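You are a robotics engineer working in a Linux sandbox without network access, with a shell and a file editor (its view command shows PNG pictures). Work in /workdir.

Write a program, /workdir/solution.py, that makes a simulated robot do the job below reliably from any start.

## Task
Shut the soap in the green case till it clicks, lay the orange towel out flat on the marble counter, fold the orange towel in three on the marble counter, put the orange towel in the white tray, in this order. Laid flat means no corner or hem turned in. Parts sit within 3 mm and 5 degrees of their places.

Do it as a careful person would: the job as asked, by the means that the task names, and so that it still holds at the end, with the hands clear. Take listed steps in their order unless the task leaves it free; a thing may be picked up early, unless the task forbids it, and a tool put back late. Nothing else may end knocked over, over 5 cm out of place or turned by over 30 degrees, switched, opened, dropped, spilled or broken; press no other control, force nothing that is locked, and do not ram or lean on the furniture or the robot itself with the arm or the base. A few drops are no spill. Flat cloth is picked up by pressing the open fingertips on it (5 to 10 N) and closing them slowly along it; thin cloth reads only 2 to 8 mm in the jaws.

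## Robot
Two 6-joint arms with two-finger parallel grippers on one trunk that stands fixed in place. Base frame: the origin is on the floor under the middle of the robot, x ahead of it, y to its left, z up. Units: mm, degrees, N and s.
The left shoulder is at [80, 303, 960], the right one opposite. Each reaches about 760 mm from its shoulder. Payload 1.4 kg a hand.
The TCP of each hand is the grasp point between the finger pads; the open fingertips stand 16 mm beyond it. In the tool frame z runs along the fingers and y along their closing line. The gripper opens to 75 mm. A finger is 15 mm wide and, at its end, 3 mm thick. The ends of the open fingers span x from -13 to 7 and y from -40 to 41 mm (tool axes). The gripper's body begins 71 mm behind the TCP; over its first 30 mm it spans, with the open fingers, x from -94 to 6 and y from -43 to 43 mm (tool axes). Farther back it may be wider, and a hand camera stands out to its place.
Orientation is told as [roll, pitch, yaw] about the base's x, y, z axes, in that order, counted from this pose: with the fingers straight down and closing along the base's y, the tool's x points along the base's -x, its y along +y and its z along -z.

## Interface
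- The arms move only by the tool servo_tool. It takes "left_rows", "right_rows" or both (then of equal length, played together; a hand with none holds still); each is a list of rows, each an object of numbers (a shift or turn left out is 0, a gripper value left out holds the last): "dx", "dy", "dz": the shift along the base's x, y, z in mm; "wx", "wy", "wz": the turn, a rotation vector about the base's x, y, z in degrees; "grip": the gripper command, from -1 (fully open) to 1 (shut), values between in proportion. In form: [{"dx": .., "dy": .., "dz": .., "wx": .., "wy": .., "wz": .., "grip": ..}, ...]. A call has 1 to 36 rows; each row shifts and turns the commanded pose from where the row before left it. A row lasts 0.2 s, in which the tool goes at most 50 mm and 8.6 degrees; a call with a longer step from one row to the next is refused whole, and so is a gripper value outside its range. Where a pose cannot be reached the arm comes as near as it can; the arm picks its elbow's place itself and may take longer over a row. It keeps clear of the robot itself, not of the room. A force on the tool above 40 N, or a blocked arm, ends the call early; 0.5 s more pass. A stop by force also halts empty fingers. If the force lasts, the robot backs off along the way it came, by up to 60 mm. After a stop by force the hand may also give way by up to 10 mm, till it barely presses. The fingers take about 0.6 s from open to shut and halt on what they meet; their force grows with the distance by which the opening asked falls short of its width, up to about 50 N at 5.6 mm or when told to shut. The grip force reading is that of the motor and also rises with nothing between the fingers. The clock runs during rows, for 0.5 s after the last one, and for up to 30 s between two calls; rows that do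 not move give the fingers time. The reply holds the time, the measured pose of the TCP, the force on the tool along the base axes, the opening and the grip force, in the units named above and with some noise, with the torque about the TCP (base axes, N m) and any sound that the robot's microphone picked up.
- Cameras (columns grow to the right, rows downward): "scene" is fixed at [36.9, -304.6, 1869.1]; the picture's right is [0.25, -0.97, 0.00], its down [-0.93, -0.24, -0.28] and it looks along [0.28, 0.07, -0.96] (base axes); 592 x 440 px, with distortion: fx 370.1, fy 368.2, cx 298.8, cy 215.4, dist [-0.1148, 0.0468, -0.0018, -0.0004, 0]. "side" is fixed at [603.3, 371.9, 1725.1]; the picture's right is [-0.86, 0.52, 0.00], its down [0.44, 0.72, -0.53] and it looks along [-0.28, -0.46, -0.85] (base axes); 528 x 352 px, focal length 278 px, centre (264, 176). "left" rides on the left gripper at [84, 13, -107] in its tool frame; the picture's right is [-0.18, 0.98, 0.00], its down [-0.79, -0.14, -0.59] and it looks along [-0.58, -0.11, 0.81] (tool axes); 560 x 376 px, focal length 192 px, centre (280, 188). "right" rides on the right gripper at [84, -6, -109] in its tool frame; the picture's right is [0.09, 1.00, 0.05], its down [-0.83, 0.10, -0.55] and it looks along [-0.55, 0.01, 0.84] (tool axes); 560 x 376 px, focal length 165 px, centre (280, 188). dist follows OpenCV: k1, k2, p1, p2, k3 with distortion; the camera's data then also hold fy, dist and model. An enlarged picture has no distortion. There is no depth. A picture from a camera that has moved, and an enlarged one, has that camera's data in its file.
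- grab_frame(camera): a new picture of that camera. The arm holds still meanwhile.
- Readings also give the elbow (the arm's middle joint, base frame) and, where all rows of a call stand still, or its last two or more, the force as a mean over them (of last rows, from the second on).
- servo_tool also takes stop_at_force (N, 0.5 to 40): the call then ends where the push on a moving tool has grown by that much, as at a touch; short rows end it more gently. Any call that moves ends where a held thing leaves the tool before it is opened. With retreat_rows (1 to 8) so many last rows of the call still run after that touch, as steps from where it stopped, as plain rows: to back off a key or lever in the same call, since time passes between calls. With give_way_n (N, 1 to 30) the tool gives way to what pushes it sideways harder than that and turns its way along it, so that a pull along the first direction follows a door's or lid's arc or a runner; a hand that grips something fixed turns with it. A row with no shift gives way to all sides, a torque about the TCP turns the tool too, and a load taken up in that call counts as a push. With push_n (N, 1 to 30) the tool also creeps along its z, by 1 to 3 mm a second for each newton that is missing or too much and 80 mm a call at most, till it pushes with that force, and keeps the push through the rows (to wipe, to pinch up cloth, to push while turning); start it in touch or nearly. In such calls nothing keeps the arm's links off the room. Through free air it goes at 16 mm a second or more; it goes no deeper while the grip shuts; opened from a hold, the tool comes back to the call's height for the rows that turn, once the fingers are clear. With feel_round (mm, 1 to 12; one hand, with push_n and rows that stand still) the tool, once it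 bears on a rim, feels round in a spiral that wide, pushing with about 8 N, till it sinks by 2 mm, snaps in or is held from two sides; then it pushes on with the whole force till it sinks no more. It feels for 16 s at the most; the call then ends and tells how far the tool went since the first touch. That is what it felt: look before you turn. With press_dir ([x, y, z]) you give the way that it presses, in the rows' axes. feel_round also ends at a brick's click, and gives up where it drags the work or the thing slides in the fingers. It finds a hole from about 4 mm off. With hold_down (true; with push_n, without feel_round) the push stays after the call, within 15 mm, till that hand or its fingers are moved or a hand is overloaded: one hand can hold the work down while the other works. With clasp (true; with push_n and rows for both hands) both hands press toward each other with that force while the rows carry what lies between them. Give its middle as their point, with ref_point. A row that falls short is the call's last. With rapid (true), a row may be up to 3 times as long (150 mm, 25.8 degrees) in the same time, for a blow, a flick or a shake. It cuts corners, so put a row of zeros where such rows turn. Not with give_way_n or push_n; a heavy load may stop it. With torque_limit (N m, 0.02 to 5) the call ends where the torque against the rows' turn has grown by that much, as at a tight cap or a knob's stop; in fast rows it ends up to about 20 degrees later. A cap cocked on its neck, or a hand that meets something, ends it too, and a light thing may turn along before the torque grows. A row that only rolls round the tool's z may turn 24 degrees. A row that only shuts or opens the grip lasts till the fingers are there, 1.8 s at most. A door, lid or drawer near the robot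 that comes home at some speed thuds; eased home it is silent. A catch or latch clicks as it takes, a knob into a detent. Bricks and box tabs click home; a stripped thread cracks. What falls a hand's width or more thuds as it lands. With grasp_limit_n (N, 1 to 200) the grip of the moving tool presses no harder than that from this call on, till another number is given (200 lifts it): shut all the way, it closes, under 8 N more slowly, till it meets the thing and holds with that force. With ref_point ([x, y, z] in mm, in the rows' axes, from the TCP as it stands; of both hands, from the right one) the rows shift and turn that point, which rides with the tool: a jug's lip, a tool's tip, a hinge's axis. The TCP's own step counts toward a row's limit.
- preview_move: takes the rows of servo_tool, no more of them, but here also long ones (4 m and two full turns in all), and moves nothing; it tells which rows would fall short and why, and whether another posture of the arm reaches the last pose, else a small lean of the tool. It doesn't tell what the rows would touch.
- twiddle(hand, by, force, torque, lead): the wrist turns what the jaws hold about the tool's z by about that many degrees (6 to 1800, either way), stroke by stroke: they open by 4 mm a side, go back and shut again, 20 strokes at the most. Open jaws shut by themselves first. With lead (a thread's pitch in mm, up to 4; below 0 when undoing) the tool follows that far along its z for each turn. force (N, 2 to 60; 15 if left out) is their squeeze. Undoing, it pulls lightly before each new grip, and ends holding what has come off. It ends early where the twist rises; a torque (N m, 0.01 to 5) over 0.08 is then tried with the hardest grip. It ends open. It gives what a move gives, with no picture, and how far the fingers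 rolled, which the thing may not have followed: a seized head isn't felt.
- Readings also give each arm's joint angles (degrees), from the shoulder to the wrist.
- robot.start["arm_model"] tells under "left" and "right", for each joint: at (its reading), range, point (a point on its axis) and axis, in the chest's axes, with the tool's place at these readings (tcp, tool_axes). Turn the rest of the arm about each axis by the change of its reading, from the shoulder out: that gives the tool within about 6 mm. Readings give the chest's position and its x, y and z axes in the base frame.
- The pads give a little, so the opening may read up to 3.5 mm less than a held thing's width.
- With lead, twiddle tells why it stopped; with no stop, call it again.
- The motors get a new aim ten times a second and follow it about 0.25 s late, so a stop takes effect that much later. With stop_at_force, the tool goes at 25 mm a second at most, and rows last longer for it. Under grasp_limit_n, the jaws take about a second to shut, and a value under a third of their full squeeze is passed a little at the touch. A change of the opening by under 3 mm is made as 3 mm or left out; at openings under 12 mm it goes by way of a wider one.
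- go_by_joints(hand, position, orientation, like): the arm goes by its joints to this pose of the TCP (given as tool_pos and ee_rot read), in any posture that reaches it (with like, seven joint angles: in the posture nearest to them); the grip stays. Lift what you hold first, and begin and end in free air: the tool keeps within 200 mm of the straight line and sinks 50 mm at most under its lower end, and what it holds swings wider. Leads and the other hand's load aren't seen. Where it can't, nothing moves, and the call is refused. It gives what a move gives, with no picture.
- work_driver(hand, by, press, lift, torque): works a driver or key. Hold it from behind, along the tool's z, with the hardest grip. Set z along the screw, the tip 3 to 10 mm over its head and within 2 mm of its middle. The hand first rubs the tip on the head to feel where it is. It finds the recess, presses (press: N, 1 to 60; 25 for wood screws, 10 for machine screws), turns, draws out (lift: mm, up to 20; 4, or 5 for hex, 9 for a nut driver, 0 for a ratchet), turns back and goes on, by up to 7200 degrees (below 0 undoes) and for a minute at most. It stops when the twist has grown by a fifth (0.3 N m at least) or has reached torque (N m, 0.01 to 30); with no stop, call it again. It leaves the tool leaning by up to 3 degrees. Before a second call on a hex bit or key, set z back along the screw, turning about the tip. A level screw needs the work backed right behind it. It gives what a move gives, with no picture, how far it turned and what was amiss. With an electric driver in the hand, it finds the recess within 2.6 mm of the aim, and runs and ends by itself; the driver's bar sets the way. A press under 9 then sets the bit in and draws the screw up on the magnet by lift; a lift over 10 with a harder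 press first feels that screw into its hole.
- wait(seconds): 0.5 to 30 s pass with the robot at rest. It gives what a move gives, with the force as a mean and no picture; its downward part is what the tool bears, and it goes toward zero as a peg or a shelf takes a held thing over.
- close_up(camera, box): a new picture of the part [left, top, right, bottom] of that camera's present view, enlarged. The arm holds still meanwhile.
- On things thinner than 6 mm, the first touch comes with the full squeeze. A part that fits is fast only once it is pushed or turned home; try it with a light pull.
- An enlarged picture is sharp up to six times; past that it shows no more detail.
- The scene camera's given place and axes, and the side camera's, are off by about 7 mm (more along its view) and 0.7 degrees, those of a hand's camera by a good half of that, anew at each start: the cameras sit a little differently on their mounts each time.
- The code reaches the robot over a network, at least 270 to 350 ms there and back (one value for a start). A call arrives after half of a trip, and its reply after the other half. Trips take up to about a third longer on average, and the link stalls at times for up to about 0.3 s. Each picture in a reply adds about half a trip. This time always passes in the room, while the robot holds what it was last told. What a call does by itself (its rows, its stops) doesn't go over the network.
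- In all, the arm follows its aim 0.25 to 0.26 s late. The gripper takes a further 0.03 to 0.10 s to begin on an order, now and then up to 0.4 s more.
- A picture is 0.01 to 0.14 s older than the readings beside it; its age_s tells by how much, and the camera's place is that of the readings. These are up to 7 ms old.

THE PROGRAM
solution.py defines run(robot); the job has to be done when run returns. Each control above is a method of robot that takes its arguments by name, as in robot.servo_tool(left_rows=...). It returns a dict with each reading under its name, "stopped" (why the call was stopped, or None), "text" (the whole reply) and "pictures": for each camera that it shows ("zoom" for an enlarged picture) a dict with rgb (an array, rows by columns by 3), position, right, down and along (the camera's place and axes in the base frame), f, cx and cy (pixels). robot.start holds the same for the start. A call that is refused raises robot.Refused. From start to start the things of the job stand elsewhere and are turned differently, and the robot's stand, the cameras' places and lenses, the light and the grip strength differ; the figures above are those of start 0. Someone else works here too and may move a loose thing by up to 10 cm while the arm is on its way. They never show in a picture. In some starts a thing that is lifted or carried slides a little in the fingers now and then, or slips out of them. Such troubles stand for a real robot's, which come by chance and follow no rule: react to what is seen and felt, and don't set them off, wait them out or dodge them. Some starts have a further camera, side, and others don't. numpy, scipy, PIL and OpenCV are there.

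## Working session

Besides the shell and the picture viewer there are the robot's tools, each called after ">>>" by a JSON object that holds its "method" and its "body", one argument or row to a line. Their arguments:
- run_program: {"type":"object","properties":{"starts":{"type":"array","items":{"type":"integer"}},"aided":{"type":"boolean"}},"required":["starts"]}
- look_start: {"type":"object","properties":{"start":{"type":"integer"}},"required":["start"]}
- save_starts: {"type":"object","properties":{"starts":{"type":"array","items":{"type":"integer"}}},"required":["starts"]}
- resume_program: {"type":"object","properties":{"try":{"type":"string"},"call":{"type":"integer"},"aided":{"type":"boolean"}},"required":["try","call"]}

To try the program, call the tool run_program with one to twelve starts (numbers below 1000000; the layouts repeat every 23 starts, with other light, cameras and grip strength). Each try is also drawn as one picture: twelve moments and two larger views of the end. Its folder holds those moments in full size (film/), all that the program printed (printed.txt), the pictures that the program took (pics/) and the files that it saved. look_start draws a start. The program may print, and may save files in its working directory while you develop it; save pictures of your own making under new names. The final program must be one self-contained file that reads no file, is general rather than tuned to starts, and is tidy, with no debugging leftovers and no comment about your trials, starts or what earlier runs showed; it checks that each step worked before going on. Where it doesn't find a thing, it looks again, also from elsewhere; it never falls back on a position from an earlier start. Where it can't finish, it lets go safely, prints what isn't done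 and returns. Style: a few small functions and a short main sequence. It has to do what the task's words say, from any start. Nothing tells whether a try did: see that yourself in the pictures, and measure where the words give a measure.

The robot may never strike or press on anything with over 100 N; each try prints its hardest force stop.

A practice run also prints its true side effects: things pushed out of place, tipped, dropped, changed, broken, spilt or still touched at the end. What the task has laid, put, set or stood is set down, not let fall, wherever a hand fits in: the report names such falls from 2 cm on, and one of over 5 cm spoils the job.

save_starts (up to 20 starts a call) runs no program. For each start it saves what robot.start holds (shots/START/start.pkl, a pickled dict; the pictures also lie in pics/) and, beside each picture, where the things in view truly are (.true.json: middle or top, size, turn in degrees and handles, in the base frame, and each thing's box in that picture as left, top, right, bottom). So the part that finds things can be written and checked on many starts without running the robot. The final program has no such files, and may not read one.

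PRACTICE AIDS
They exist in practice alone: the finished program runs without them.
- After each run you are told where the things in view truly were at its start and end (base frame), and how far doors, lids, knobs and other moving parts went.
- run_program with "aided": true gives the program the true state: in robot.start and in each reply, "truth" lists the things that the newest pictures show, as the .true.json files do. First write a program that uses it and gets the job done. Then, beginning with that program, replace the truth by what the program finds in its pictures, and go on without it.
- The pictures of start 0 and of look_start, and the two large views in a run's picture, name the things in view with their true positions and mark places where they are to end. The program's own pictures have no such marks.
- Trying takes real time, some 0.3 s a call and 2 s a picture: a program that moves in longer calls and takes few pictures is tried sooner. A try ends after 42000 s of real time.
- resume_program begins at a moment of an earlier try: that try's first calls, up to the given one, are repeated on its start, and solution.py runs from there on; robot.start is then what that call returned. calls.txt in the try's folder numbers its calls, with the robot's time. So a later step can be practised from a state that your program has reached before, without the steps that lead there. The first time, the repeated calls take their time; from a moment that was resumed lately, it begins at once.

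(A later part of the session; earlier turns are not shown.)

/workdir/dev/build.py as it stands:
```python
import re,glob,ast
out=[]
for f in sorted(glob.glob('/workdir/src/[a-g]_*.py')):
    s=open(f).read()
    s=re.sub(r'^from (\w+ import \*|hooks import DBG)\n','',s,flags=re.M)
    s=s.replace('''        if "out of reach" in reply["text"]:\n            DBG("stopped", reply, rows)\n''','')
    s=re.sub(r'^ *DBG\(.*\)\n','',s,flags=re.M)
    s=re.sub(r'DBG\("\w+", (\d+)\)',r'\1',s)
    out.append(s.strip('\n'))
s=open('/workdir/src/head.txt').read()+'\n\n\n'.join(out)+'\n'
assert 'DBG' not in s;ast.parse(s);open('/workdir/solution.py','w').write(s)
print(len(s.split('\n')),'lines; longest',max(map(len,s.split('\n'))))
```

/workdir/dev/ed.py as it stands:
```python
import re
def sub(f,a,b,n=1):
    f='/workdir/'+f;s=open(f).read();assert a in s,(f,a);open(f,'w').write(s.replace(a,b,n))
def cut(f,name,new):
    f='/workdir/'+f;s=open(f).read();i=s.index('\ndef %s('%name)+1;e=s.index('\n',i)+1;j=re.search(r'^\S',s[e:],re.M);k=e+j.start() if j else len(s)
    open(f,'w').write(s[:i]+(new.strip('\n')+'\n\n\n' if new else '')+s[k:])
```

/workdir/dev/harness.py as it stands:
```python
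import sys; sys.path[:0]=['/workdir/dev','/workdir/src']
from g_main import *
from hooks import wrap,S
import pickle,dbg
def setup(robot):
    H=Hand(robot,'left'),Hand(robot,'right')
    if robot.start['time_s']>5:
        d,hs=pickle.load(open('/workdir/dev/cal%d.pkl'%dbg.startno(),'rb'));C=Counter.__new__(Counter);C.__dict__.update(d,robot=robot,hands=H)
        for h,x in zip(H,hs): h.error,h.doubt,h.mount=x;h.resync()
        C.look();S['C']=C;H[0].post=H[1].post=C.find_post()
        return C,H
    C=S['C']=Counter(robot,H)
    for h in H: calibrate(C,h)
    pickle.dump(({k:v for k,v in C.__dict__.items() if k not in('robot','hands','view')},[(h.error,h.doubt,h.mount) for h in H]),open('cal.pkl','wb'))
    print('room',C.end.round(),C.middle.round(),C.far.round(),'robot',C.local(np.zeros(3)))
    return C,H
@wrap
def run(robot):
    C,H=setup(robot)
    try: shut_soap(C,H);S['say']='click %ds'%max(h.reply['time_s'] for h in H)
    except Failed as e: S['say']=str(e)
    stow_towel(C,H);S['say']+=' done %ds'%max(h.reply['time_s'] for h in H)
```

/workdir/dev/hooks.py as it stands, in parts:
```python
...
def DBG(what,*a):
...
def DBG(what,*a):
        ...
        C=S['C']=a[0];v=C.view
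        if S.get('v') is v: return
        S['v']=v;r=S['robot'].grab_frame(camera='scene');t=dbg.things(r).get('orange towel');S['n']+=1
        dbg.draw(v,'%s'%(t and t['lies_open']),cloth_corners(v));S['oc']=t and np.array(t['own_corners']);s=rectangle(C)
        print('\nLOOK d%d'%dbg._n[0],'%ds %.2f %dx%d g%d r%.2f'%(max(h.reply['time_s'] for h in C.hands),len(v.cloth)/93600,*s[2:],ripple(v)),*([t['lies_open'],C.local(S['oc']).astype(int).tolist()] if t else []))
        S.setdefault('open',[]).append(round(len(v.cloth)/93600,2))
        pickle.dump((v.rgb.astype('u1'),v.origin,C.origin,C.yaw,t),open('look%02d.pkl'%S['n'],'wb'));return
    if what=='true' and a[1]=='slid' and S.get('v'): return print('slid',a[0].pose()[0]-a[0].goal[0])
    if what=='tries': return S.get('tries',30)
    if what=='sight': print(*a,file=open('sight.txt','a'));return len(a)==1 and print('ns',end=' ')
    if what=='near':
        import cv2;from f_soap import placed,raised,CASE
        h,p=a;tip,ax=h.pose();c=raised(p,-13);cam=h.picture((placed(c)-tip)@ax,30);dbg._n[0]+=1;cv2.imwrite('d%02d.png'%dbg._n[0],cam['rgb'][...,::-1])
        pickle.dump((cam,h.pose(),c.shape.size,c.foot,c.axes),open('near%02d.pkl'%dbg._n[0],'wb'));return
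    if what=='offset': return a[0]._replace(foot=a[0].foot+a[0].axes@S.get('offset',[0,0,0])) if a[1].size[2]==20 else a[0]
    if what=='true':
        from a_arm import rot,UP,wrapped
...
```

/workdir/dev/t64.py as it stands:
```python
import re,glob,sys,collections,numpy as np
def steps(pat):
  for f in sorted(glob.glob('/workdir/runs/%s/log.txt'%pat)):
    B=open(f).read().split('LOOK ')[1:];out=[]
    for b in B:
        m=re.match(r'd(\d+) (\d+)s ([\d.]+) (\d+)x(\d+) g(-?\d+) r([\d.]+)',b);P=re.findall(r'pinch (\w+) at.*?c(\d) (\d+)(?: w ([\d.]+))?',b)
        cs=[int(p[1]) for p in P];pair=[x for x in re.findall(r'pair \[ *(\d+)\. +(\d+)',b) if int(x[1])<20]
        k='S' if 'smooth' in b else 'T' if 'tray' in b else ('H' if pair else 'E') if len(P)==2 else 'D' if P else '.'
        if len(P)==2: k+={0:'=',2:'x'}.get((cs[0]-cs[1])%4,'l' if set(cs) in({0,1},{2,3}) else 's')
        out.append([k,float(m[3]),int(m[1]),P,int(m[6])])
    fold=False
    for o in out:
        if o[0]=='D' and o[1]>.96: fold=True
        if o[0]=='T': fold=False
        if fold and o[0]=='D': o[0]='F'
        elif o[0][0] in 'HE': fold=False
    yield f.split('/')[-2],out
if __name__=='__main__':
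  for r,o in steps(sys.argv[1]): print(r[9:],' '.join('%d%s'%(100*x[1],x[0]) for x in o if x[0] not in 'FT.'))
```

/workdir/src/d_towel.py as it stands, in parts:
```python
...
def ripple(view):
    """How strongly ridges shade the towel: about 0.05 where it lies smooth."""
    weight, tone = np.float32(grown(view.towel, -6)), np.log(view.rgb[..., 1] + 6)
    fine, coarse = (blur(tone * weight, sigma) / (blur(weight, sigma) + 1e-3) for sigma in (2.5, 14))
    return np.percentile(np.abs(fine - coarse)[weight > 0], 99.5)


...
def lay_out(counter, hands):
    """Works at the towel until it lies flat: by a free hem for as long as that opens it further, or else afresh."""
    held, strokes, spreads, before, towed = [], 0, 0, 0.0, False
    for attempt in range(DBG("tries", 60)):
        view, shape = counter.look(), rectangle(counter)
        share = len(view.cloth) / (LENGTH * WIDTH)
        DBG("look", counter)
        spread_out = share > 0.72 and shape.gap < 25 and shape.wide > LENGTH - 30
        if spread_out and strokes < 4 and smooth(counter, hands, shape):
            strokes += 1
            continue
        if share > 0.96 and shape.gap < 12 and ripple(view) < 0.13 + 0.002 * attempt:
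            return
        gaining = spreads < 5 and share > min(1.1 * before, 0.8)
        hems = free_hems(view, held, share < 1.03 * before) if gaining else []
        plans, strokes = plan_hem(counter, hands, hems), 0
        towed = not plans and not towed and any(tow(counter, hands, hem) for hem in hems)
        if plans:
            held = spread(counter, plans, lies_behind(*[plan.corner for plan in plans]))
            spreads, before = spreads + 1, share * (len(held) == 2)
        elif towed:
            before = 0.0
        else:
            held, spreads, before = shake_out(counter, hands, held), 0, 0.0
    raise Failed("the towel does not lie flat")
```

```bash
cd /workdir/dev; cat > /tmp/e.py <<'E'
from ed import *
sub('src/d_towel.py','''        if share > 0.96 and shape.gap < 12 and ripple(view) < 0.13 + 0.002 * attempt:
''','''        if share > 0.975 - attempt / 3000 and shape.gap < 7.5 + attempt / 16 and ripple(view) < 0.13 + attempt / 600:
''')
sub('src/d_towel.py','DBG("tries", 60)','DBG("tries", 70)')
E
PYTHONPATH=. python /tmp/e.py; cd ..; grep -n "attempt" src/d_towel.py; sed -i "s/S.get('tries',30)/S.get('tries',45)/" dev/hooks.py; python dev/build.py; awk 'length>120' solution.py | wc -l; cp -r src src_bak7; cp dev/harness.py solution.py; cat src/f_soap.py
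```

```text
381:    for attempt in range(DBG("tries", 70)):
389:        if share > 0.975 - attempt / 3000 and shape.gap < 7.5 + attempt / 16 and ripple(view) < 0.13 + attempt / 600:
1716 lines; longest 120
0
from e_fold import *


# ---------------------------------------------------------------- the soap and its case

Shape = namedtuple("Shape", "size radius profile")           # the profile lists heights and insets of the wall
Part = namedtuple("Part", "shape foot axes")                 # its x axis runs along its length
Transfer = namedtuple("Transfer", "flaw hand hold part place")   # the hold is the fingertips' pose in the part's axes
SOAP = Shape((62, 36, 22), 5, ((0, 5), (1.5, 1.5), (5, 0), (17, 0), (20.6, 1.3), (22, 4.5)))
CASE = Shape((84, 56, 18), 8.1, ((0, 3.4), (1.5, 1), (5, 0), (10.3, 0), (18, 3.9)))
LID = Shape((84, 56, 20), 7.2, ((0, 0.9), (3.4, 0), (15.6, 0), (18.7, 1.4), (20, 4.8)))
BOARD = Shape((240, 110, 6), 5, ((0, 0), (6, 0)))


def surface(shape):
    """Points on the rounded corners of a shape, counted from the middle of its foot."""
    ways = np.array([toward(quarter + angle) for quarter in range(0, 360, 90) for angle in (1, 30, 60, 89)])
    centres = np.sign(ways) * (np.array(shape.size) / 2 - shape.radius)
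    return np.concatenate([centres + (shape.radius - inset) * ways + height * UP for height, inset in shape.profile])


def placed(part, points=None):
    """Points given in the part's own axes, or else its surface, in the base frame."""
    return part.foot + (surface(part.shape) if points is None else points) @ part.axes.T


def contour(camera, part, cover):
    """Points of the part, in its own axes, along its outline where the cover leaves it free; and its normals there."""
    pixels = project(camera, placed(part))
    hull = cv2.convexHull(np.float32(pixels), returnPoints=False)[:, 0]
    hull = np.r_[hull, hull[0]]
    sides = np.diff(pixels[hull], axis=0)
    run = np.r_[0, np.cumsum(np.linalg.norm(sides, axis=1))]
    marks = (np.arange(200) + 0.5) / 200 * run[-1]
    normals = (sides[:, ::-1] * [1, -1] / np.diff(run)[:, None])[np.searchsorted(run, marks) - 1]
    points = np.column_stack([np.interp(marks, run, values) for values in surface(part.shape)[hull].T])
    if cover is None:
        return points, normals
    hull = cv2.convexHull(np.float32(project(camera, placed(cover))))
    inside = np.array([cv2.pointPolygonTest(hull, pixel, True) for pixel in project(camera, placed(part, points))])
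    free = inside <= max(-5, np.sort(inside)[10])
    return points[free], normals[free]


def edge_strength(tones, pixels, normals, sigma):
    """How surely, from 0 to 1, the tones drop at these pixels along the normals."""
    smooth = blur(tones, sigma)
    steps = (sample(smooth, pixels - sigma * normals) - sample(smooth, pixels + sigma * normals)).clip(0).sum(-1)
    return steps / (steps + 0.05)


def refine(camera, guess, cover=None, search=20):
    """The part moved till its outline fits the picture; None if it is not about there."""
    red, green, blue = np.moveaxis(np.log(camera["rgb"] + 6.0), -1, 0)
    tones = np.dstack([green, -green, red - blue, blue - red] if guess.shape is SOAP else [(green - red) / 5] * 2)
    scale, middle = camera["f"] / ((guess.foot - camera["position"]) @ camera["along"]), guess.shape.size[2] / 2

    def moved(change):
        return raised(shifted(guess, *change[:2], middle)._replace(axes=guess.axes @ rot(change[3:])), -middle)

    def drawn(change):
        return project(camera, placed(moved(change), points * (1 + change[2] / 100)))

    def misses(change):
        return np.sum((drawn(change) - edges) * normals, 1)[seen] / scale

    (points, normals), steps = contour(camera, guess, cover), np.linspace(-search, search, 27)
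    shifts = np.array(list(product(steps, steps, [0])))
    strengths = edge_strength(tones, project(camera, placed(guess, points + shifts[:, None])), normals, 0.9 * scale)
    change = np.r_[shifts[strengths.mean(1).argmax()], 0, 0, 0]
    stiffness = np.array([0, 0, 0.1, 3, 3, 0] if cover else [0, 0, 0.1, 0.08, 0.08, 0])
    for search in (5, 3, 2):
        (points, normals), offsets = contour(camera, moved(change), cover), np.arange(-search, search, 0.1)[:, None]
        pixels = drawn(change) + scale * offsets[:, None] * normals
        strengths = edge_strength(tones, pixels, normals, 1.3) * (1 - 0.02 * np.abs(offsets))
        edges, seen = pixels[strengths.argmax(0), np.arange(len(points))], strengths.max(0) > 0.25
        change = optimize.least_squares(lambda c: np.r_[misses(c), np.tile(c * stiffness, 10)], change,
                                        loss="cauchy", f_scale=search / 4).x
    share = np.sum(np.abs(misses(change)) < 1.2) / len(points)
    DBG("fit", camera, guess, cover, change, drawn(change), edges, seen, scale, share)
    part, ray = moved(change), guess.foot - camera["position"]
    nearer = ray * change[2] / 100 / (1 + (ray[2] / 200)**2)
    return part._replace(foot=part.foot - nearer) if share > 0.5 and abs(change[2]) < 10 else None


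def find_part(view, fill, shape, level, least=0.026):
    """The part of this shape whose rim at this level fits a top view best; or None. And the pixels it takes."""
    score, middle, yaw = find_oblong(view, fill, shape.size, np.arange(-90, 90, 3))
    part = Part(shape, middle, rot(UP * yaw))
    DBG("say", "  |", "part", "%.3f" % score)
    if score < least:
        return None, np.zeros_like(view.seen)
    return part._replace(foot=view.lowered(middle, level)), covers(part, view.points, 0)


def find_parts(counter, view):
    """The board, the soap, the case and the lid in a top view, with None for those that do not show."""
    bright, red, yellow = shades(view.rgb, view.seen)
    relief, level = blur(np.abs(blur(bright, 1) - blur(bright, 3)), 1), counter.origin[2]
    over = counter.behind_edge(view)
    green = over & (red < -0.15) & (yellow > -0.05)
    cream = over & (bright > -0.3) & (np.abs(red + yellow - 0.1) < 0.25) & (red > -0.1)
    soap, soapy = find_part(view, cream / (1 + (relief / 0.03)**2), SOAP, level + 24)
    wood = np.where(grown(green | soapy, 2), 0.7, np.clip(16 * (red + yellow) * over - 2, -2, 1))
    (board, _), parts = find_part(view, wood, BOARD, level + 4, 0.012), {SOAP: soap}
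    for _ in range(2):
        whole = ndimage.binary_fill_holes(green | grown(soapy, 3) & grown(green, 8))
        part, inside = find_part(view, whole, LID, level + 15)
        if part:
            shape, green = CASE if relief[grown(inside, -5)].mean() > 0.018 else LID, green & ~grown(inside, 2)
            parts.setdefault(shape, part._replace(shape=shape))
    for part in filter(None, parts.values()):
        part.foot[2] = level + BOARD.size[2] * (min(2 * overlap(part, board), 1)**0.4 if board else 1)
    DBG("parts", counter, view, parts, board)
    return board, parts[SOAP], parts.get(CASE), parts.get(LID)


def borne(part, board):
    """Of a hundred points spread over the part's foot, those that lie over the board."""
    points = placed(part, np.mgrid[-4.5:5, -4.5:5, :1].reshape(3, -1).T / 9.5 * part.shape.size)
    return points[covers(board, points, 0)]


def overlap(part, board):
    return len(borne(part, board)) / 100


def turned(part, degrees):
    return part._replace(axes=part.axes @ rot(UP * degrees))


def shifted(part, *shift):
    return part._replace(foot=placed(part, np.array(shift)))


def raised(part, height):
    return shifted(part, 0, 0, height)


def levelled(part):
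    middle = part.shape.size[2] / 2
    return raised(raised(part, middle)._replace(axes=rot(UP * heading(part.axes[:, 0]))), -middle)


def covers(part, points, margin):
    """For each point, whether it lies over the part's outline grown by this margin."""
    return np.all((np.abs((points - part.foot) @ part.axes) < np.array(part.shape.size) / 2 + margin)[..., :2], -1)


def reach_for(hand, part, hold, margin=1):
    """The pose in which the hand has this hold on the part, and how far both must tilt outward for the reach."""
    for tilt in range(0, 16, 3):
        axes = rot(toward(heading(part.foot - hand.root) - 90) * tilt) @ part.axes
        tip, axes = part.foot + axes @ hold[0], axes @ hold[1]
        if all(hand.slack(tip + rise * UP, axes) > margin for rise in (-8, 55)):
            break
    return tip, axes, tilt


def plan_transfer(hands, part, place, height=6, awkward=False):
    """A hand and a hold at this height with which it reaches both, each turned end for end to suit it; or None.

    An awkward hold, askew and more tilted, reaches farther."""
    options = []
    for hand, lean, skew in product(hands, range(-10, 31, 5), (0, -20, 20) if awkward else [0]):
        hold = UP * (height + abs(lean) / 12), tool_axes(skew, lean)
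        tilts, turns = zip(*[min((reach_for(hand, turned(end, turn), hold, 3)[2], turn) for turn in (0, 180))
                             for end in (part, place)])
        if tilts[0] <= 6 + 6 * awkward and tilts[1] <= 3 * (part.shape is SOAP) + 6 * awkward:
            flaw = tilts[0] + 3 * tilts[1] + abs(lean - 5) / 5 + abs(skew) / 4
            options.append(Transfer(flaw, hand, hold, *map(turned, (part, place), turns)))
    return min(options, key=lambda option: option.flaw, default=None)


def inspect(hand, part, cover=None, search=20):
    """The part as the hand's camera shows it, or None if it is not about there."""
    tip, axes = hand.pose()
    return refine(hand.picture((placed(part) - tip) @ axes, 10 + search), part, cover, search)


def held(hand, hold, shape):
    tip, axes = hand.pose()
    return Part(shape, tip - axes @ hold[1].T @ hold[0], axes @ hold[1].T)


def seen_hold(hand, hold, shape):
    """The hold as the hand's camera shows it, for the part may slide in the fingers."""
    seen, (tip, axes) = inspect(hand, held(hand, hold, shape), search=8), hand.pose()
    return ((tip - seen.foot) @ seen.axes, seen.axes.T @ axes) if seen else hold


def hover(hand, part, hold, height, within=np.inf):
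    """Brings the hand so far above its hold on the part."""
    tip, axes, _ = reach_for(hand, part, hold)
    return hand.move(tip + height * UP, axes, 80) and hand.settle(within)


def release(hand, opening):
    """Opens the fingers and draws them up."""
    hand.play([grip_row(opening)] + hand.line(hand.goal[0] + 45 * UP, speed=70))
    DBG("true", hand, "free")


def take(counter, plan, lift):
    """Grips the part and lifts it so far; returns the plan with the part as it lay and the true hold, or None."""
    _, hand, hold, part, _ = plan
    width, (tip, axes, _) = part.shape.size[1], reach_for(hand, part, hold)
    DBG("say", "take", plan.flaw, hand.side, rotvec(hold[1] @ DOWN)[1].round())
    skew = abs(hold[1][0, 1])
    hand.play([grip_row(width + 12 + 20 * skew)] + hand.travel(tip + 55 * UP, axes))
    hand.sight(counter.chart)
    part = inspect(hand, part)
    part = part and levelled(part)
    if part and hover(hand, part, hold, 22, 2) and hover(hand, part, hold, 0, 1.5):
        hand.play([grip_row(0)], grasp_limit_n=25)
        tip, axes = hand.pose()
        axes = part.axes.T @ axes
        got = (tip - part.foot) @ part.axes, rot(np.degrees(np.cross(axes[:, 1], hold[1][:, 1]))) @ axes
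        DBG("shut", hand)
        if abs(hand.width() - width) < 4 + 15 * skew and hover(hand, part, hold, lift):
            return plan._replace(part=part, hold=seen_hold(hand, got, part.shape))
    release(hand, width + 12)
    return None


def set_down(plan, place, lift):
    """Sets what the hand still holds down at a place."""
    if plan.hand.width() > 30 and hover(plan.hand, place, plan.hold, lift):
        hover(plan.hand, place, plan.hold, -2)
    release(plan.hand, max(plan.hand.width(), plan.part.shape.size[1]) + 12)


def move_part(counter, plan, lift):
    plan = plan and take(counter, plan, lift)
    if plan:
        set_down(plan, plan.place, lift)


def bring(counter, plan, steps):
    """Carries the part over the case and lowers the fingertips by sight to these heights.

    Returns the case and how far the part is off its middle; or None and infinity."""
    plan = take(counter, plan, 46)
    if not plan:
        return None, np.inf
    _, hand, hold, part, case = plan
    for height, within in steps:
        for _ in range(4):
            gap = height + abs(5 * hold[1][2, 0]) - hold[0][2]
            arrived = hover(hand, case, hold, gap, within)
            hold = seen_hold(hand, hold, SOAP) if arrived and part.shape is SOAP else hold
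            load = held(hand, hold, part.shape)
            case = arrived and inspect(hand, case, load, gap / 2)
            if not case:
                hand.move(np.r_[hand.goal[0][:2], part.foot[2] + hold[0][2] + 46], speed=80)
                set_down(plan, part, 46)
                return None, np.inf
            miss = np.linalg.norm((load.foot - case.foot - gap * UP) * [1, 1, 0.5])
            if miss < within + 0.5:
                break
        DBG("true", hand, "down")
    return case, miss


def put_soap_in(counter, plan):
    """Lets the soap go with the fingertips just over the rim; tells whether it was well aimed."""
    hand, width, (case, miss) = plan.hand, SOAP.size[1], bring(counter, plan, ((54, 4), (36, 1.5), (23.5, 1)))
    if case:
        hand.play([grip_row(width + 5)] + hand.line(hand.goal[0] + 12 * UP, speed=40) + [{}, grip_row(width - 8)])
        release(hand, width + 5)
    return miss < 2.5


def square_up(hand, hold, case, extra):
    """Squeezes lid and case flush at their sides and pushes the lid's end flush, so that it drops over the lip."""
    hand.play([grip_row(75)])
    hover(hand, case, hold, -1, 2)
    hand.play([grip_row(0)], grasp_limit_n=10)
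    DBG("true", hand, "squeezed")
    release(hand, 72)
    hand.play([grip_row(20)])
    for along, height in ((-68, 45), (-68, 17), (extra - 45, 17), (-58, 19), (-58, 45)):
        hover(hand, shifted(case, along, 0, 0), hold, height, 3)
    DBG("true", hand, "pushed")


def press_home(hand, case):
    """Presses on the middle of the lid, harder and harder, until it clicks."""
    top = raised(case, 32).foot
    hand.play(hand.line(top + 18 * UP, speed=80) + hand.line(top, speed=40))
    for force in (6, 12, 18, 24, 30):
        if "snap" in hand.heard or not hand.play(hand.bear_down(force) + [{}]):
            break
    DBG("true", hand, force)
    hand.play(hand.bear_down(0) + [{}] + hand.line(top + 50 * UP, speed=100))
    return "snap" in hand.heard


def put_lid_on(counter, plan, extra):
    """Lays the lid on, a little short, pushes it flush, so much extra, and presses it home; tells whether it clicks."""
    hand = plan.hand
    hand.heard, (case, _) = "", bring(counter, plan, ((54, 4), (30, 1)))
    if case:
        hand.move(hand.goal[0] - 10 * UP - (4.5 + extra) * case.axes[:, 0], speed=40)
        hand.settle(1.5, 3)
        DBG("true", hand, "down")
        square_up(hand, plan.hold, case, extra)
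    return bool(case) and press_home(hand, shifted(case, 5, 0, 0))


def lies_inside(counter, soap, case, within):
    """Whether the soap lies flat and square in the case, within this distance of its middle."""
    if not covers(case, placed(soap), 0).all():
        return False
    pixels = project(counter.robot.start["pictures"]["scene"], placed(case))
    box = np.r_[pixels.min(0) - 15, pixels.max(0) + 15].tolist()
    camera = counter.robot.close_up(camera="scene", box=box)["pictures"]["zoom"]
    seat = raised(case, 4)._replace(shape=SOAP)
    case, soap = refine(camera, case, seat, 5), refine(camera, seat, None, 8)
    DBG("say", "seen", case and soap and np.r_[((levelled(soap).foot - case.foot) @ case.axes)[:2], rotvec(soap.axes @ case.axes.T)[2]])
    return bool(case and soap and np.linalg.norm((levelled(soap).foot - case.foot)[:2]) < within
                and abs(rotvec(soap.axes @ case.axes.T)[2]) < within + 2)


def on_board(board, part):
    return (part.foot - board.foot) @ board.axes


def slide_part(counter, hand, board, part, top, goal):
    """Slides a part to goal by pressing on it, where the board bears it, at this height over its foot."""
    spot = top * UP
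    if part.shape is LID and overlap(part, board) > 0.2:
        spot += borne(part, board).mean(0) - part.foot
    poise_to_slide(counter, hand, part.foot + spot, goal - part.foot, 20)
    part = inspect(hand, part)
    if part:
        slide(hand, levelled(part).foot + spot, (goal - part.foot) * [1, 1, 0], 7)


def is_free(part, others, margin):
    return not any(covers(a, placed(b), margin).any() for other in others for a, b in ((part, other), (other, part)))


def nearest_place(hand, board, part, others, beside=False):
    """The free place on the board, or beside it, that is nearest to the arm, with the part turned toward that."""
    lanes = [(-110, -4)] if beside else [(-16, 2), (0, 2), (16, 2)]
    feet = placed(board, np.array([(x, *lane) for x in range(-76, 77, 8) for lane in lanes]))
    places = (Part(part.shape, foot, rot(UP * heading(foot - hand.root)))
              for foot in sorted(feet, key=lambda foot: np.linalg.norm(foot - hand.root)))
    return next((place for place in places if is_free(place, others, 10)), part)


def slide_goal(board, part, others, beside):
    """How far the part can be slid toward the front: along the board or off its side, or round it if it lies off it."""
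    x, y, z = on_board(board, part)
    if overlap(part, board) > 0.15:
        x, y = (x - 20, -110) if beside else (-70, 0)
    else:
        x, y = (max(x - 100, -70), y) if y < -95 else (max(x - 50, 170), -110)
    feet = np.linspace(part.foot, shifted(board, x, y, z).foot, 25)
    blocked = (foot for foot, ahead in zip(feet, feet[1:]) if not is_free(part._replace(foot=ahead), others, 6))
    return next(blocked, feet[-1])


def fetch(counter, hands, board, part, parts, beside=False):
    """Carries a part to where it is easier to reach, or slides it nearer; tells whether either could be done."""
    others = [other for other in parts if not covers(part, other.foot, 0)]
    hand = nearest(hands, board.foot)
    height, top = {SOAP: (12, 22), CASE: (4, 6 if len(others) == 2 else 26), LID: (6, 20)}[part.shape]
    place, goal = nearest_place(hand, board, part, others, beside), slide_goal(board, part, others, beside)
    if np.linalg.norm(place.foot - part.foot) < 25 and abs(place.axes[:, 0] @ part.axes[:, 1]) < 0.45:
        return False
    can_slide = np.linalg.norm(goal - part.foot) > 20
    plan = plan_transfer(hands, part, place, height, not can_slide)
    if plan:
        move_part(counter, plan, 32)
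    elif can_slide:
        slide_part(counter, nearest(hands, part.foot), board, part, top, goal)
    return bool(plan or can_slide)


def bring_in_reach(counter, hands, board, part, parts):
    """Fetches the case, or clears the board for it, or fetches the part; tells whether any of this could be done."""
    soap, case, lid = parts
    moves = [(part, False), (part, True)] if plan_transfer(hands, case, case) else [(soap, True), (lid, True)]
    moves = [(case, False)] + [move for move in moves if not covers(case, move[0].foot, 0)]
    return any(fetch(counter, hands, board, thing, parts, beside) for thing, beside in moves)


def steady_case(counter, hands, board, soap, case):
    """Slides the case onto the board or off it if it teeters on its edge; tells whether it had to."""
    share, (x, y, _) = overlap(case, board), on_board(board, case)
    if 0 < share < 0.7:
        goal = (np.clip(x, -75, 75), 0) if share > 0.2 else (x + 15 * np.sign(x) * (abs(x) > 120), 1.2 * y)
        top = 26 if covers(case, soap.foot, 0) else 6
        slide_part(counter, nearest(hands, case.foot), board, case, top, shifted(board, *goal, 0).foot)
    return 0 < share < 0.7


def make_room(counter, plan, board, case, lid):
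    """Slides the case or the lid aside if it is in the way of the fingers; tells whether it had to."""
    part = plan.part
    fingers = part.foot + np.outer([1, -1], part.axes[:, 1]) * (part.shape.size[1] / 2 + 4)
    for other in (case, lid):
        if covers(other, fingers, 5).any() and not covers(other, part.foot, 0):
            moved, other = (lid, case) if part.shape is LID else (other, part)
            goal = moved.foot + 15 * unit(moved.foot - other.foot)
            slide_part(counter, plan.hand, board, moved, 20 if moved is lid else 6, goal)
            return True
    return False


def take_lid_off(counter, hands, board, lid, old_place):
    """Takes a lid that has not clicked off the case, to where it lay before or to another free place."""
    for place in (old_place, nearest_place(nearest(hands, board.foot), board, lid, [lid])):
        plan = plan_transfer(hands, raised(lid, 15), place, awkward=True)
        if plan:
            return move_part(counter, plan, 35)
    raise Failed("the lid is out of reach")


def look_for_soap(counter, hands, lid_moved):
    """The board, the soap, the case and the lid; the soap and the case are None while the lid covers them."""
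    park(hands)
    for view in counter.views(counter.at(190, counter.end + 50, 15), 230):
        board, soap, case, lid = find_parts(counter, view)
        if board and lid and lid_moved and (case is None or covers(case, lid.foot, 0)):
            return board, None, None, lid
        if board and soap and case and lid:
            if covers(case, soap.foot, 0):
                soap.foot[2] = case.foot[2] + (4 if covers(case, placed(soap), -1).all() else 9)
            return board, soap, case, lid
    raise Failed("the soap, its case or its lid is not in sight")


def shut_soap(counter, hands):
    """Puts the soap into its case and presses the lid on until it clicks."""
    lid_place, inside = None, False
    for attempt in range(DBG("tries", 24)):
        board, soap, case, lid = look_for_soap(counter, hands, lid_place)
        if not case:
            take_lid_off(counter, hands, board, lid, lid_place)
            inside = False
            continue
        if steady_case(counter, hands, board, soap, case):
            continue
        inside = inside and lies_inside(counter, soap, case, 2.5 + attempt / 10)
        part, height = (lid, 6) if inside else (soap, 15.5 if covers(case, soap.foot, 0) else 14)
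        plan = plan_transfer(hands, part, case, height)
        wanting = not plan or inside and overlap(case, board) == 0
        if wanting and bring_in_reach(counter, hands, board, part, (soap, case, lid)):
            continue
        if not plan:
            raise Failed("the soap, its case or its lid is out of reach")
        if make_room(counter, plan, board, case, lid):
            continue
        if not inside:
            inside = put_soap_in(counter, plan)
        elif put_lid_on(counter, plan, 3 if lid_place else 0):
            return
        else:
            lid_place = lid
    raise Failed("the lid does not click shut")
```

>>> {"method": "run_program", "body": {
  "starts": [132,133,138,139,140,141],
  "aided": true
}}

```text
start 132: the program ran to its end; ended at 1100 s after 561 calls; force stops 0; side effects: wash towel on the floor; picture: runs/088_start132/film.png
truly, at the start (base frame, mm): green soap case middle [608.0, 184.0, 775.0], turned -1.0 degrees; small soap cake middle [540.0, 119.0, 777.0], turned 0.0 degrees; soap case lid middle [695.0, 97.0, 776.0], turned 54.0 degrees; orange towel middle [672.0, -422.0, 779.0], its own corners [[646.0, -325.0, 763.0], [752.0, -433.0, 762.0], [823.0, -463.0, 775.0], [539.0, -485.0, 764.0]], 35% lying open; marble counter top [629.0, 181.0, 760.0], turned -86.0 degrees; white tray top [635.0, 350.0, 764.0], turned 3.0 degrees
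truly, at the end (base frame, mm): green soap case middle [556.0, 170.0, 775.0], turned 75.0 degrees; small soap cake middle [556.0, 169.0, 781.0], turned 76.0 degrees; soap case lid middle [556.0, 170.0, 788.0], turned 75.0 degrees; orange towel middle [444.0, -183.0, 15.0], its own corners [[541.0, -188.0, -2.0], [415.0, -103.0, -3.0], [375.0, -300.0, 0.0], [495.0, -302.0, -2.0]], 30% lying open; marble counter top [629.0, 181.0, 760.0], turned -86.0 degrees; white tray top [635.0, 350.0, 764.0], turned 3.0 degrees
truly, parts that move: top hearing drawer slides from 0 (shut) to 380 (open) mm: 0 at the start, 0 to 0 on the way, 0 at the end; crusher lever turns from 0 (shut) to 80 (open) degrees: 80 at the start, 80 to 80 on the way, 80 at the end; sunday lid turns from 0 (shut) to 115 (open) degrees: -0 at the start, -0 to -0 on the way, -0 at the end; monday lid turns from 0 (shut) to 115 (open) degrees: -0 at the start, -0 to -0 on the way, -0 at the end; tuesday lid turns from 0 (shut) to 115 (open) degrees: -0 at the start, -0 to -0 on the way, -0 at the end; wednesday lid turns from 0 (shut) to 115 (open) degrees: -0 at the start, -0 to -0 on the way, -0 at the end; thursday lid turns from 0 (shut) to 115 (open) degrees: -0 at the start, -0 to -0 on the way, -0 at the end; friday lid turns from 0 (shut) to 115 (open) degrees: -0 at the start, -0 to -0 on the way, -0 at the end
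[0.36, 0.62, 0.59, 0.36, 0.61, 0.44, 0.56, 0.51, 0.46, 0.63, 0.8, 0.98, 1.02, 0.76] click 377s Failed('the towel is not in sight')

start 133: the program ran to its end; ended at 630 s after 348 calls; force stops 0; side effects: none; picture: runs/088_start133/film.png
truly, at the start (base frame, mm): green soap case middle [463.0, 175.0, 777.0], turned 84.0 degrees; small soap cake middle [323.0, 134.0, 778.0], turned 155.0 degrees; soap case lid middle [567.0, 140.0, 777.0], turned -12.0 degrees; orange towel middle [381.0, -416.0, 781.0], its own corners [[360.0, -322.0, 764.0], [461.0, -431.0, 764.0], [534.0, -467.0, 769.0], [254.0, -457.0, 766.0]], 33% lying open; marble counter top [449.0, 179.0, 762.0], turned -93.0 degrees; white tray top [487.0, 341.0, 765.0], turned -7.0 degrees; white tray middle [487.0, 341.0, 774.0], turned -7.0 degrees; tablet middle [546.0, -186.0, 768.0], turned -8.0 degrees; tablet middle [539.0, -231.0, 768.0], turned -8.0 degrees; tablet counting tray middle [565.0, -189.0, 766.0], turned -98.0 degrees; tablet middle [592.0, -147.0, 768.0], turned -8.0 degrees; tablet middle [585.0, -192.0, 768.0], turned -8.0 degrees; tablet middle [579.0, -236.0, 768.0], turned -8.0 degrees; soap board middle [449.0, 156.0, 764.0], turned -14.0 degrees; medicine cup middle [567.0, -358.0, 782.0], turned -3.0 degrees; tablet crusher middle [638.0, 33.0, 794.0], turned -13.0 degrees
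truly, at the end (base frame, mm): green soap case middle [475.0, 174.0, 777.0], turned 84.0 degrees; small soap cake middle [473.0, 173.0, 783.0], turned 84.0 degrees; soap case lid middle [475.0, 174.0, 790.0], turned -96.0 degrees; orange towel middle [491.0, 315.0, 779.0], its own corners [[381.0, 369.0, 774.0], [379.0, 285.0, 790.0], [592.0, 236.0, 788.0], [594.0, 349.0, 774.0]], 32% lying open; marble counter top [449.0, 179.0, 762.0], turned -93.0 degrees; white tray top [487.0, 341.0, 765.0], turned -7.0 degrees; grey face flannel middle [397.0, -604.0, 767.0], its own corners [[498.0, -648.0, 764.0], [497.0, -647.0, 770.0], [299.0, -646.0, 770.0], [299.0, -649.0, 764.0]], 55% lying open
truly, parts that move: top hearing drawer slides from 0 (shut) to 380 (open) mm: 0 at the start, 0 to 0 on the way, 0 at the end; crusher lever turns from 0 (shut) to 80 (open) degrees: 80 at the start, 80 to 80 on the way, 80 at the end; top tablet drawer slides from 0 (shut) to 380 (open) mm: 30.7 at the start, 30.7 to 30.7 on the way, 30.7 at the end; main top cupboard door turns from 0 (shut) to 100 (open) degrees: 0 at the start, 0 to 0 on the way, 0 at the end; sunday lid turns from 0 (shut) to 115 (open) degrees: -0 at the start, -0 to -0 on the way, -0 at the end; monday lid turns from 0 (shut) to 115 (open) degrees: -0 at the start, -0 to -0 on the way, -0 at the end; saturday lid turns from 0 (shut) to 115 (open) degrees: -0 at the start, -0 to -0 on the way, -0 at the end; tuesday lid turns from 0 (shut) to 115 (open) degrees: -0 at the start, -0 to -0 on the way, -0 at the end
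[0.34, 0.44, 0.61, 1.0, 1.02, 1.03, 0.77, 0.68, 0.45, 0.36, 0.31, 0.32] click 178s done 626s

start 138: the program ran to its end; ended at 1120 s after 593 calls; force stops 0; side effects: none; picture: runs/088_start138/film.png
truly, at the start (base frame, mm): green soap case middle [474.0, -38.0, 787.0], turned 76.0 degrees; small soap cake middle [371.0, -26.0, 789.0], turned 22.0 degrees; soap case lid middle [587.0, -108.0, 785.0], turned 137.0 degrees; orange towel middle [462.0, -630.0, 790.0], its own corners [[427.0, -539.0, 775.0], [540.0, -635.0, 775.0], [623.0, -632.0, 780.0], [351.0, -697.0, 776.0]], 33% lying open; marble counter top [494.0, -35.0, 772.0], turned -94.0 degrees; white tray top [528.0, 137.0, 776.0], turned -4.0 degrees; white tray middle [528.0, 137.0, 784.0], turned -4.0 degrees; tablet counting tray middle [612.0, -416.0, 777.0], turned -94.0 degrees; medicine cup middle [600.0, -575.0, 792.0], turned -4.0 degrees; sunday lid middle [418.0, 344.0, 569.0], turned to -0.0 degrees (shut 0.0, open 115.0); monday lid middle [417.0, 316.0, 569.0], turned to -0.0 degrees (shut 0.0, open 115.0); blue face flannel middle [697.0, 339.0, 777.0], its own corners [[661.0, 253.0, 775.0], [661.0, 255.0, 780.0], [661.0, 422.0, 780.0], [658.0, 422.0, 775.0]], 56% lying open; tuesday lid middle [416.0, 288.0, 569.0], turned to -0.0 degrees (shut 0.0, open 115.0); wednesday lid middle [415.0, 260.0, 569.0], turned to -0.0 degrees (shut 0.0, open 115.0)
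truly, at the end (base frame, mm): green soap case middle [482.0, -36.0, 787.0], turned 76.0 degrees; small soap cake middle [483.0, -38.0, 793.0], turned 76.0 degrees; soap case lid middle [482.0, -36.0, 800.0], turned 76.0 degrees; orange towel middle [522.0, 152.0, 787.0], its own corners [[404.0, 90.0, 784.0], [394.0, 194.0, 801.0], [630.0, 226.0, 789.0], [644.0, 129.0, 790.0]], 34% lying open; marble counter top [494.0, -35.0, 772.0], turned -94.0 degrees; white tray top [528.0, 137.0, 776.0], turned -4.0 degrees
truly, parts that move: sunday lid turns from 0 (shut) to 115 (open) degrees: -0 at the start, -0 to -0 on the way, -0 at the end; monday lid turns from 0 (shut) to 115 (open) degrees: -0 at the start, -0 to -0 on the way, -0 at the end; tuesday lid turns from 0 (shut) to 115 (open) degrees: -0 at the start, -0 to -0 on the way, -0 at the end; wednesday lid turns from 0 (shut) to 115 (open) degrees: -0 at the start, -0 to -0 on the way, -0 at the end; top hearing drawer slides from 0 (shut) to 380 (open) mm: 0 at the start, 0 to 0 on the way, 0 at the end; crusher lever turns from 0 (shut) to 80 (open) degrees: 80 at the start, 80 to 80 on the way, 80 at the end; top tablet drawer slides from 0 (shut) to 380 (open) mm: 54.9 at the start, 54.9 to 54.9 on the way, 54.9 at the end; thursday lid turns from 0 (shut) to 115 (open) degrees: -0 at the start, -0 to -0 on the way, -0 at the end
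[0.36, 0.32, 0.42, 0.46, 0.38, 0.48, 0.53, 0.52, 0.55, 0.42, 0.77, 0.81, 0.81, 1.04, 1.05, 1.06, 0.78, 0.72, 0.43, 0.38, 0.37] click 197s done 1116s

start 139: the program ran to its end; ended at 863 s after 471 calls; force stops 0; side effects: none; picture: runs/088_start139/film.png
truly, at the start (base frame, mm): green soap case middle [386.0, 204.0, 773.0], turned 7.0 degrees; small soap cake middle [295.0, 169.0, 775.0], turned 83.0 degrees; soap case lid middle [507.0, 172.0, 773.0], turned -123.0 degrees; orange towel middle [482.0, -347.0, 776.0], its own corners [[430.0, -270.0, 761.0], [562.0, -333.0, 761.0], [646.0, -319.0, 765.0], [396.0, -436.0, 764.0]], 33% lying open; marble counter top [393.0, 246.0, 758.0], turned -84.0 degrees; white tray top [405.0, 410.0, 762.0], turned 5.0 degrees; white tray middle [405.0, 410.0, 770.0], turned 5.0 degrees; soap board middle [395.0, 216.0, 761.0], turned 1.0 degrees; comb middle [577.0, 467.0, 760.0], turned -86.0 degrees; blue face flannel middle [524.0, 651.0, 763.0], its own corners [[503.0, 560.0, 761.0], [504.0, 561.0, 767.0], [472.0, 726.0, 767.0], [469.0, 725.0, 761.0]], 56% lying open; tablet counting tray middle [570.0, -100.0, 763.0], turned -122.0 degrees; top tablet drawer middle [353.0, 458.0, 576.0], slid to 49.0 (shut 0.0, open 380.0); crusher lever middle [609.0, 236.0, 902.0], turned to 80.0 degrees (shut 0.0, open 80.0); medicine cup middle [596.0, -266.0, 778.0], turned 6.0 degrees
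truly, at the end (base frame, mm): green soap case middle [387.0, 192.0, 773.0], turned 7.0 degrees; small soap cake middle [386.0, 195.0, 779.0], turned 8.0 degrees; soap case lid middle [387.0, 192.0, 786.0], turned -172.0 degrees; orange towel middle [423.0, 401.0, 772.0], its own corners [[550.0, 446.0, 790.0], [543.0, 352.0, 772.0], [306.0, 344.0, 772.0], [305.0, 454.0, 786.0]], 35% lying open; marble counter top [393.0, 246.0, 758.0], turned -84.0 degrees; white tray top [405.0, 410.0, 762.0], turned 5.0 degrees; white tray middle [405.0, 410.0, 770.0], turned 5.0 degrees; grey face flannel middle [468.0, -536.0, 763.0], its own corners [[574.0, -563.0, 761.0], [573.0, -562.0, 767.0], [378.0, -593.0, 767.0], [378.0, -597.0, 761.0]], 55% lying open
truly, parts that move: top tablet drawer slides from 0 (shut) to 380 (open) mm: 49 at the start, 49 to 49 on the way, 49 at the end; crusher lever turns from 0 (shut) to 80 (open) degrees: 80 at the start, 80 to 80 on the way, 80 at the end; top hearing drawer slides from 0 (shut) to 380 (open) mm: 0 at the start, 0 to 0 on the way, 0 at the end; sunday lid turns from 0 (shut) to 115 (open) degrees: -0 at the start, -0 to -0 on the way, -0 at the end; monday lid turns from 0 (shut) to 115 (open) degrees: -0 at the start, -0 to -0 on the way, -0 at the end; tuesday lid turns from 0 (shut) to 115 (open) degrees: -0 at the start, -0 to -0 on the way, -0 at the end; wednesday lid turns from 0 (shut) to 115 (open) degrees: -0 at the start, -0 to -0 on the way, -0 at the end; thursday lid turns from 0 (shut) to 115 (open) degrees: -0 at the start, -0 to -0 on the way, -0 at the end
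[0.33, 0.27, 0.52, 0.65, 0.66, 0.45, 0.59, 0.92, 0.99, 1.01, 1.01, 0.73, 0.68, 0.43, 0.35, 0.37] click 216s done 858s

start 140: the program ran to its end; ended at 780 s after 432 calls; force stops 0; side effects: none; picture: runs/088_start140/film.png
truly, at the start (base frame, mm): green soap case middle [522.0, -17.0, 788.0], turned -20.0 degrees; small soap cake middle [443.0, -10.0, 789.0], turned -12.0 degrees; soap case lid middle [612.0, -31.0, 788.0], turned -7.0 degrees; orange towel middle [566.0, -548.0, 791.0], its own corners [[525.0, -457.0, 775.0], [645.0, -544.0, 775.0], [727.0, -556.0, 780.0], [445.0, -633.0, 775.0]], 36% lying open; marble counter top [531.0, 20.0, 772.0], turned -87.0 degrees; white tray top [532.0, 207.0, 776.0], turned 3.0 degrees; white tray middle [532.0, 207.0, 785.0], turned 3.0 degrees; blue face flannel middle [681.0, 418.0, 778.0], its own corners [[656.0, 328.0, 775.0], [657.0, 329.0, 781.0], [634.0, 495.0, 781.0], [631.0, 495.0, 775.0]], 56% lying open
truly, at the end (base frame, mm): green soap case middle [465.0, -29.0, 788.0], turned -57.0 degrees; small soap cake middle [466.0, -28.0, 794.0], turned -60.0 degrees; soap case lid middle [465.0, -29.0, 801.0], turned -57.0 degrees; orange towel middle [537.0, 184.0, 787.0], its own corners [[658.0, 123.0, 786.0], [642.0, 236.0, 799.0], [413.0, 238.0, 789.0], [420.0, 143.0, 779.0]], 34% lying open; marble counter top [531.0, 20.0, 772.0], turned -87.0 degrees; white tray top [532.0, 207.0, 776.0], turned 3.0 degrees
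truly, parts that move: top hearing drawer slides from 0 (shut) to 380 (open) mm: 0 at the start, 0 to 0 on the way, 0 at the end; crusher lever turns from 0 (shut) to 80 (open) degrees: 80 at the start, 80 to 80 on the way, 80 at the end; sunday lid turns from 0 (shut) to 115 (open) degrees: -0 at the start, -0 to -0 on the way, -0 at the end; monday lid turns from 0 (shut) to 115 (open) degrees: -0 at the start, -0 to -0 on the way, -0 at the end; tuesday lid turns from 0 (shut) to 115 (open) degrees: -0 at the start, -0 to -0 on the way, -0 at the end; wednesday lid turns from 0 (shut) to 115 (open) degrees: -0 at the start, -0 to -0 on the way, -0 at the end; top tablet drawer slides from 0 (shut) to 380 (open) mm: 0 at the start, 0 to 0 on the way, 0 at the end; saturday lid turns from 0 (shut) to 115 (open) degrees: -0 at the start, -0 to -0 on the way, -0 at the end
[0.38, 0.45, 0.95, 1.05, 0.8, 0.71, 0.43, 0.37, 0.37, 0.36] click 401s done 775s

start 141: the program ran to its end; ended at 1094 s after 635 calls; force stops 0; side effects: none; picture: runs/088_start141/film.png
truly, at the start (base frame, mm): green soap case middle [482.0, 149.0, 785.0], turned -36.0 degrees; small soap cake middle [415.0, 186.0, 787.0], turned 5.0 degrees; soap case lid middle [609.0, 206.0, 786.0], turned -63.0 degrees; orange towel middle [540.0, -407.0, 788.0], its own corners [[490.0, -324.0, 773.0], [620.0, -399.0, 773.0], [701.0, -387.0, 776.0], [452.0, -491.0, 775.0]], 32% lying open; marble counter top [481.0, 199.0, 770.0], turned -87.0 degrees; white tray top [493.0, 382.0, 774.0], turned 1.0 degrees; white tray middle [493.0, 382.0, 782.0], turned 1.0 degrees; tablet counting tray middle [648.0, -162.0, 775.0], turned -87.0 degrees; soap board middle [490.0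, 183.0, 773.0], turned -1.0 degrees; medicine cup middle [656.0, -322.0, 790.0], turned 3.0 degrees
truly, at the end (base frame, mm): green soap case middle [485.0, 157.0, 785.0], turned -36.0 degrees; small soap cake middle [486.0, 157.0, 791.0], turned 143.0 degrees; soap case lid middle [485.0, 157.0, 798.0], turned -36.0 degrees; orange towel middle [492.0, 390.0, 784.0], its own corners [[605.0, 459.0, 808.0], [618.0, 360.0, 787.0], [387.0, 329.0, 782.0], [371.0, 429.0, 804.0]], 37% lying open; marble counter top [481.0, 199.0, 770.0], turned -87.0 degrees; white tray top [493.0, 382.0, 774.0], turned 1.0 degrees
truly, parts that move: top hearing drawer slides from 0 (shut) to 380 (open) mm: 0 at the start, 0 to 0 on the way, 0 at the end; crusher lever turns from 0 (shut) to 80 (open) degrees: 80 at the start, 80 to 80 on the way, 80 at the end; sunday lid turns from 0 (shut) to 115 (open) degrees: -0 at the start, -0 to -0 on the way, -0 at the end; monday lid turns from 0 (shut) to 115 (open) degrees: -0 at the start, -0 to -0 on the way, -0 at the end; tuesday lid turns from 0 (shut) to 115 (open) degrees: -0 at the start, -0 to -0 on the way, -0 at the end; wednesday lid turns from 0 (shut) to 115 (open) degrees: -0 at the start, -0 to -0 on the way, -0 at the end; friday lid turns from 0 (shut) to 115 (open) degrees: -0 at the start, -0 to -0 on the way, -0 at the end; thursday lid turns from 0 (shut) to 115 (open) degrees: -0 at the start, -0 to -0 on the way, -0 at the end
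[0.35, 0.32, 0.53, 0.53, 0.89, 0.84, 0.91, 0.81, 0.88, 0.9, 0.84, 1.04, 1.05, 0.8, 0.74, 0.46, 0.39, 0.38] click 263s done 1089s
```

```bash
cd /workdir; tail -22 runs/088_start132/log.txt | cut -c1-260; ls runs/088_start132 | tr '\n' ' ' | cut -c1-1500; tail -22 runs/088_start132/calls.txt | cut -c1-200; cat dev/pick.py; cat dev/seq.py
```

```text
LOOK d48 1046s 0.76 241x291 g27 r0.45 0.74 [[12, -337, -1], [-34, -176, 5], [107, -1, -2], [259, -312, -2]]
  pinch right at [105. -25.] yaw 47 lean 30 err [4.6 1.7 4.3] 3.3 c2 23 w 5.4
Traceback (most recent call last):
  File "/workdir/dev/hooks.py", line 28, in run
    try: fn(robot)
         ~~^^^^^^^
  File "solution.py", line 22, in run
    stow_towel(C,H);S['say']+=' done %ds'%max(h.reply['time_s'] for h in H)
    ~~~~~~~~~~^^^^^
  File "/workdir/src/g_main.py", line 22, in stow_towel
    if fold_in_three(counter, hands) and put_in_tray(counter, hands):
       ~~~~~~~~~~~~~^^^^^^^^^^^^^^^^
  File "/workdir/src/e_fold.py", line 94, in fold_in_three
    return fold_flap(counter, hands, -90, 2, LENGTH / 3 + 17, 35) and fold_flap(counter, hands, 90, 1, 4, 45)
           ~~~~~~~~~^^^^^^^^^^^^^^^^^^^^^^^^^^^^^^^^^^^^^^^^^^^^^
  File "/workdir/src/e_fold.py", line 89, in fold_flap
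    counter.look()
    ~~~~~~~~~~~~^^
  File "/workdir/src/c_counter.py", line 91, in look
    raise Failed("the towel is not in sight")
a_arm.Failed: the towel is not in sight
cal.pkl calls.txt d01.png d02.png d03.png d04.png d05.png d06.png d07.png d08.png d09.png d10.png d11.png d12.png d13.png d14.png d15.png d16.png d17.png d18.png d19.png d20.png d21.png d22.png d23.png d24.png d25.png d26.png d27.png d28.png d29.png d30.png d31.png d32.png d33.png d34.png d35.png d36.png d37.png d38.png d39.png d40.png d41.png d42.png d43.png d44.png d45.png d46.png d47.png d48.png film film.png log.txt look07.pkl look08.pkl look09.pkl look10.pkl look11.pkl look12.pkl look13.pkl look14.pkl look15.pkl look16.pkl look17.pkl look18.pkl look19.pkl look20.pkl parts01.pkl parts02.pkl parts03.pkl parts04.pkl parts05.pkl parts06.pkl pics printed.txt ref02.pkl ref03.pkl ref05.pkl ref07.pkl ref08.pkl ref09.pkl ref10.pkl ref11.pkl ref12.pkl ref13.pkl ref14.pkl ref15.pkl ref16.pkl ref17.pkl ref18.pkl ref20.pkl ref21.pkl ref22.pkl ref23.pkl ref25.pkl ref26.pkl ref27.pkl ref29.pkl ref30.pkl ref31.pkl ref32.pkl ref33.pkl ref34.pkl short.txt sight.txt solution.py 
540 1058.4 s servo_tool
541 1059.6 s servo_tool
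542 1060.9 s servo_tool
543 1062.3 s servo_tool
544 1064.6 s servo_tool
545 1069.5 s servo_tool
546 1077.7 s servo_tool
547 1078.8 s servo_tool
548 1081.6 s servo_tool
549 1087.1 s servo_tool
550 1087.5 s grab_frame
551 1088.0 s close_up
552 1088.6 s close_up
553 1089.1 s close_up
554 1089.6 s close_up
555 1090.2 s close_up
556 1090.8 s close_up
557 1091.3 s close_up
558 1091.8 s close_up
559 1095.5 s servo_tool
560 1095.9 s grab_frame
561 1099.8 s servo_tool
import sys,cv2,numpy as np,glob
# pick.py height cols files...
h=int(sys.argv[1]);c=int(sys.argv[2]);ims=[cv2.imread(f) for a in sys.argv[3:] for f in sorted(glob.glob(a))];ims=[cv2.resize(i,(i.shape[1]*h//i.shape[0],h),interpolation=cv2.INTER_AREA) for i in ims]
rows=[np.hstack(ims[i:i+c]) for i in range(0,len(ims),c)];w=max(r.shape[1] for r in rows)
cv2.imwrite('/workdir/v/a.png',np.vstack([np.pad(r,((0,0),(0,w-r.shape[1]),(0,0))) for r in rows]))
"""seq.py scale cols RUN:first:last ... -> v/a.png (looks of harness runs)"""
import sys,cv2,numpy as np
from t64 import steps
s=float(sys.argv[1]);c=int(sys.argv[2]);ims=[]
for a in sys.argv[3:]:
  pat,f,l=(a+':0:999').split(':')[:3]
  for r,o in steps(pat):
    for n,x in list(enumerate(o))[int(f):int(l)]:
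        i=cv2.imread(f'/workdir/runs/{r}/d{x[2]:02d}.png')[50:390,50:550];i=cv2.resize(i,None,fx=s,fy=s,interpolation=cv2.INTER_AREA);cv2.putText(i,'%s/%d %d%s'%(r[9:],n+1,100*x[1],x[0]),(3,12),0,.45,(255,0,0),1);ims.append(i)
ims+=[ims[0]*0]*(-len(ims)%c)
cv2.imwrite('/workdir/v/a.png',np.vstack([np.hstack(ims[i:i+c]) for i in range(0,len(ims),c)]))
```

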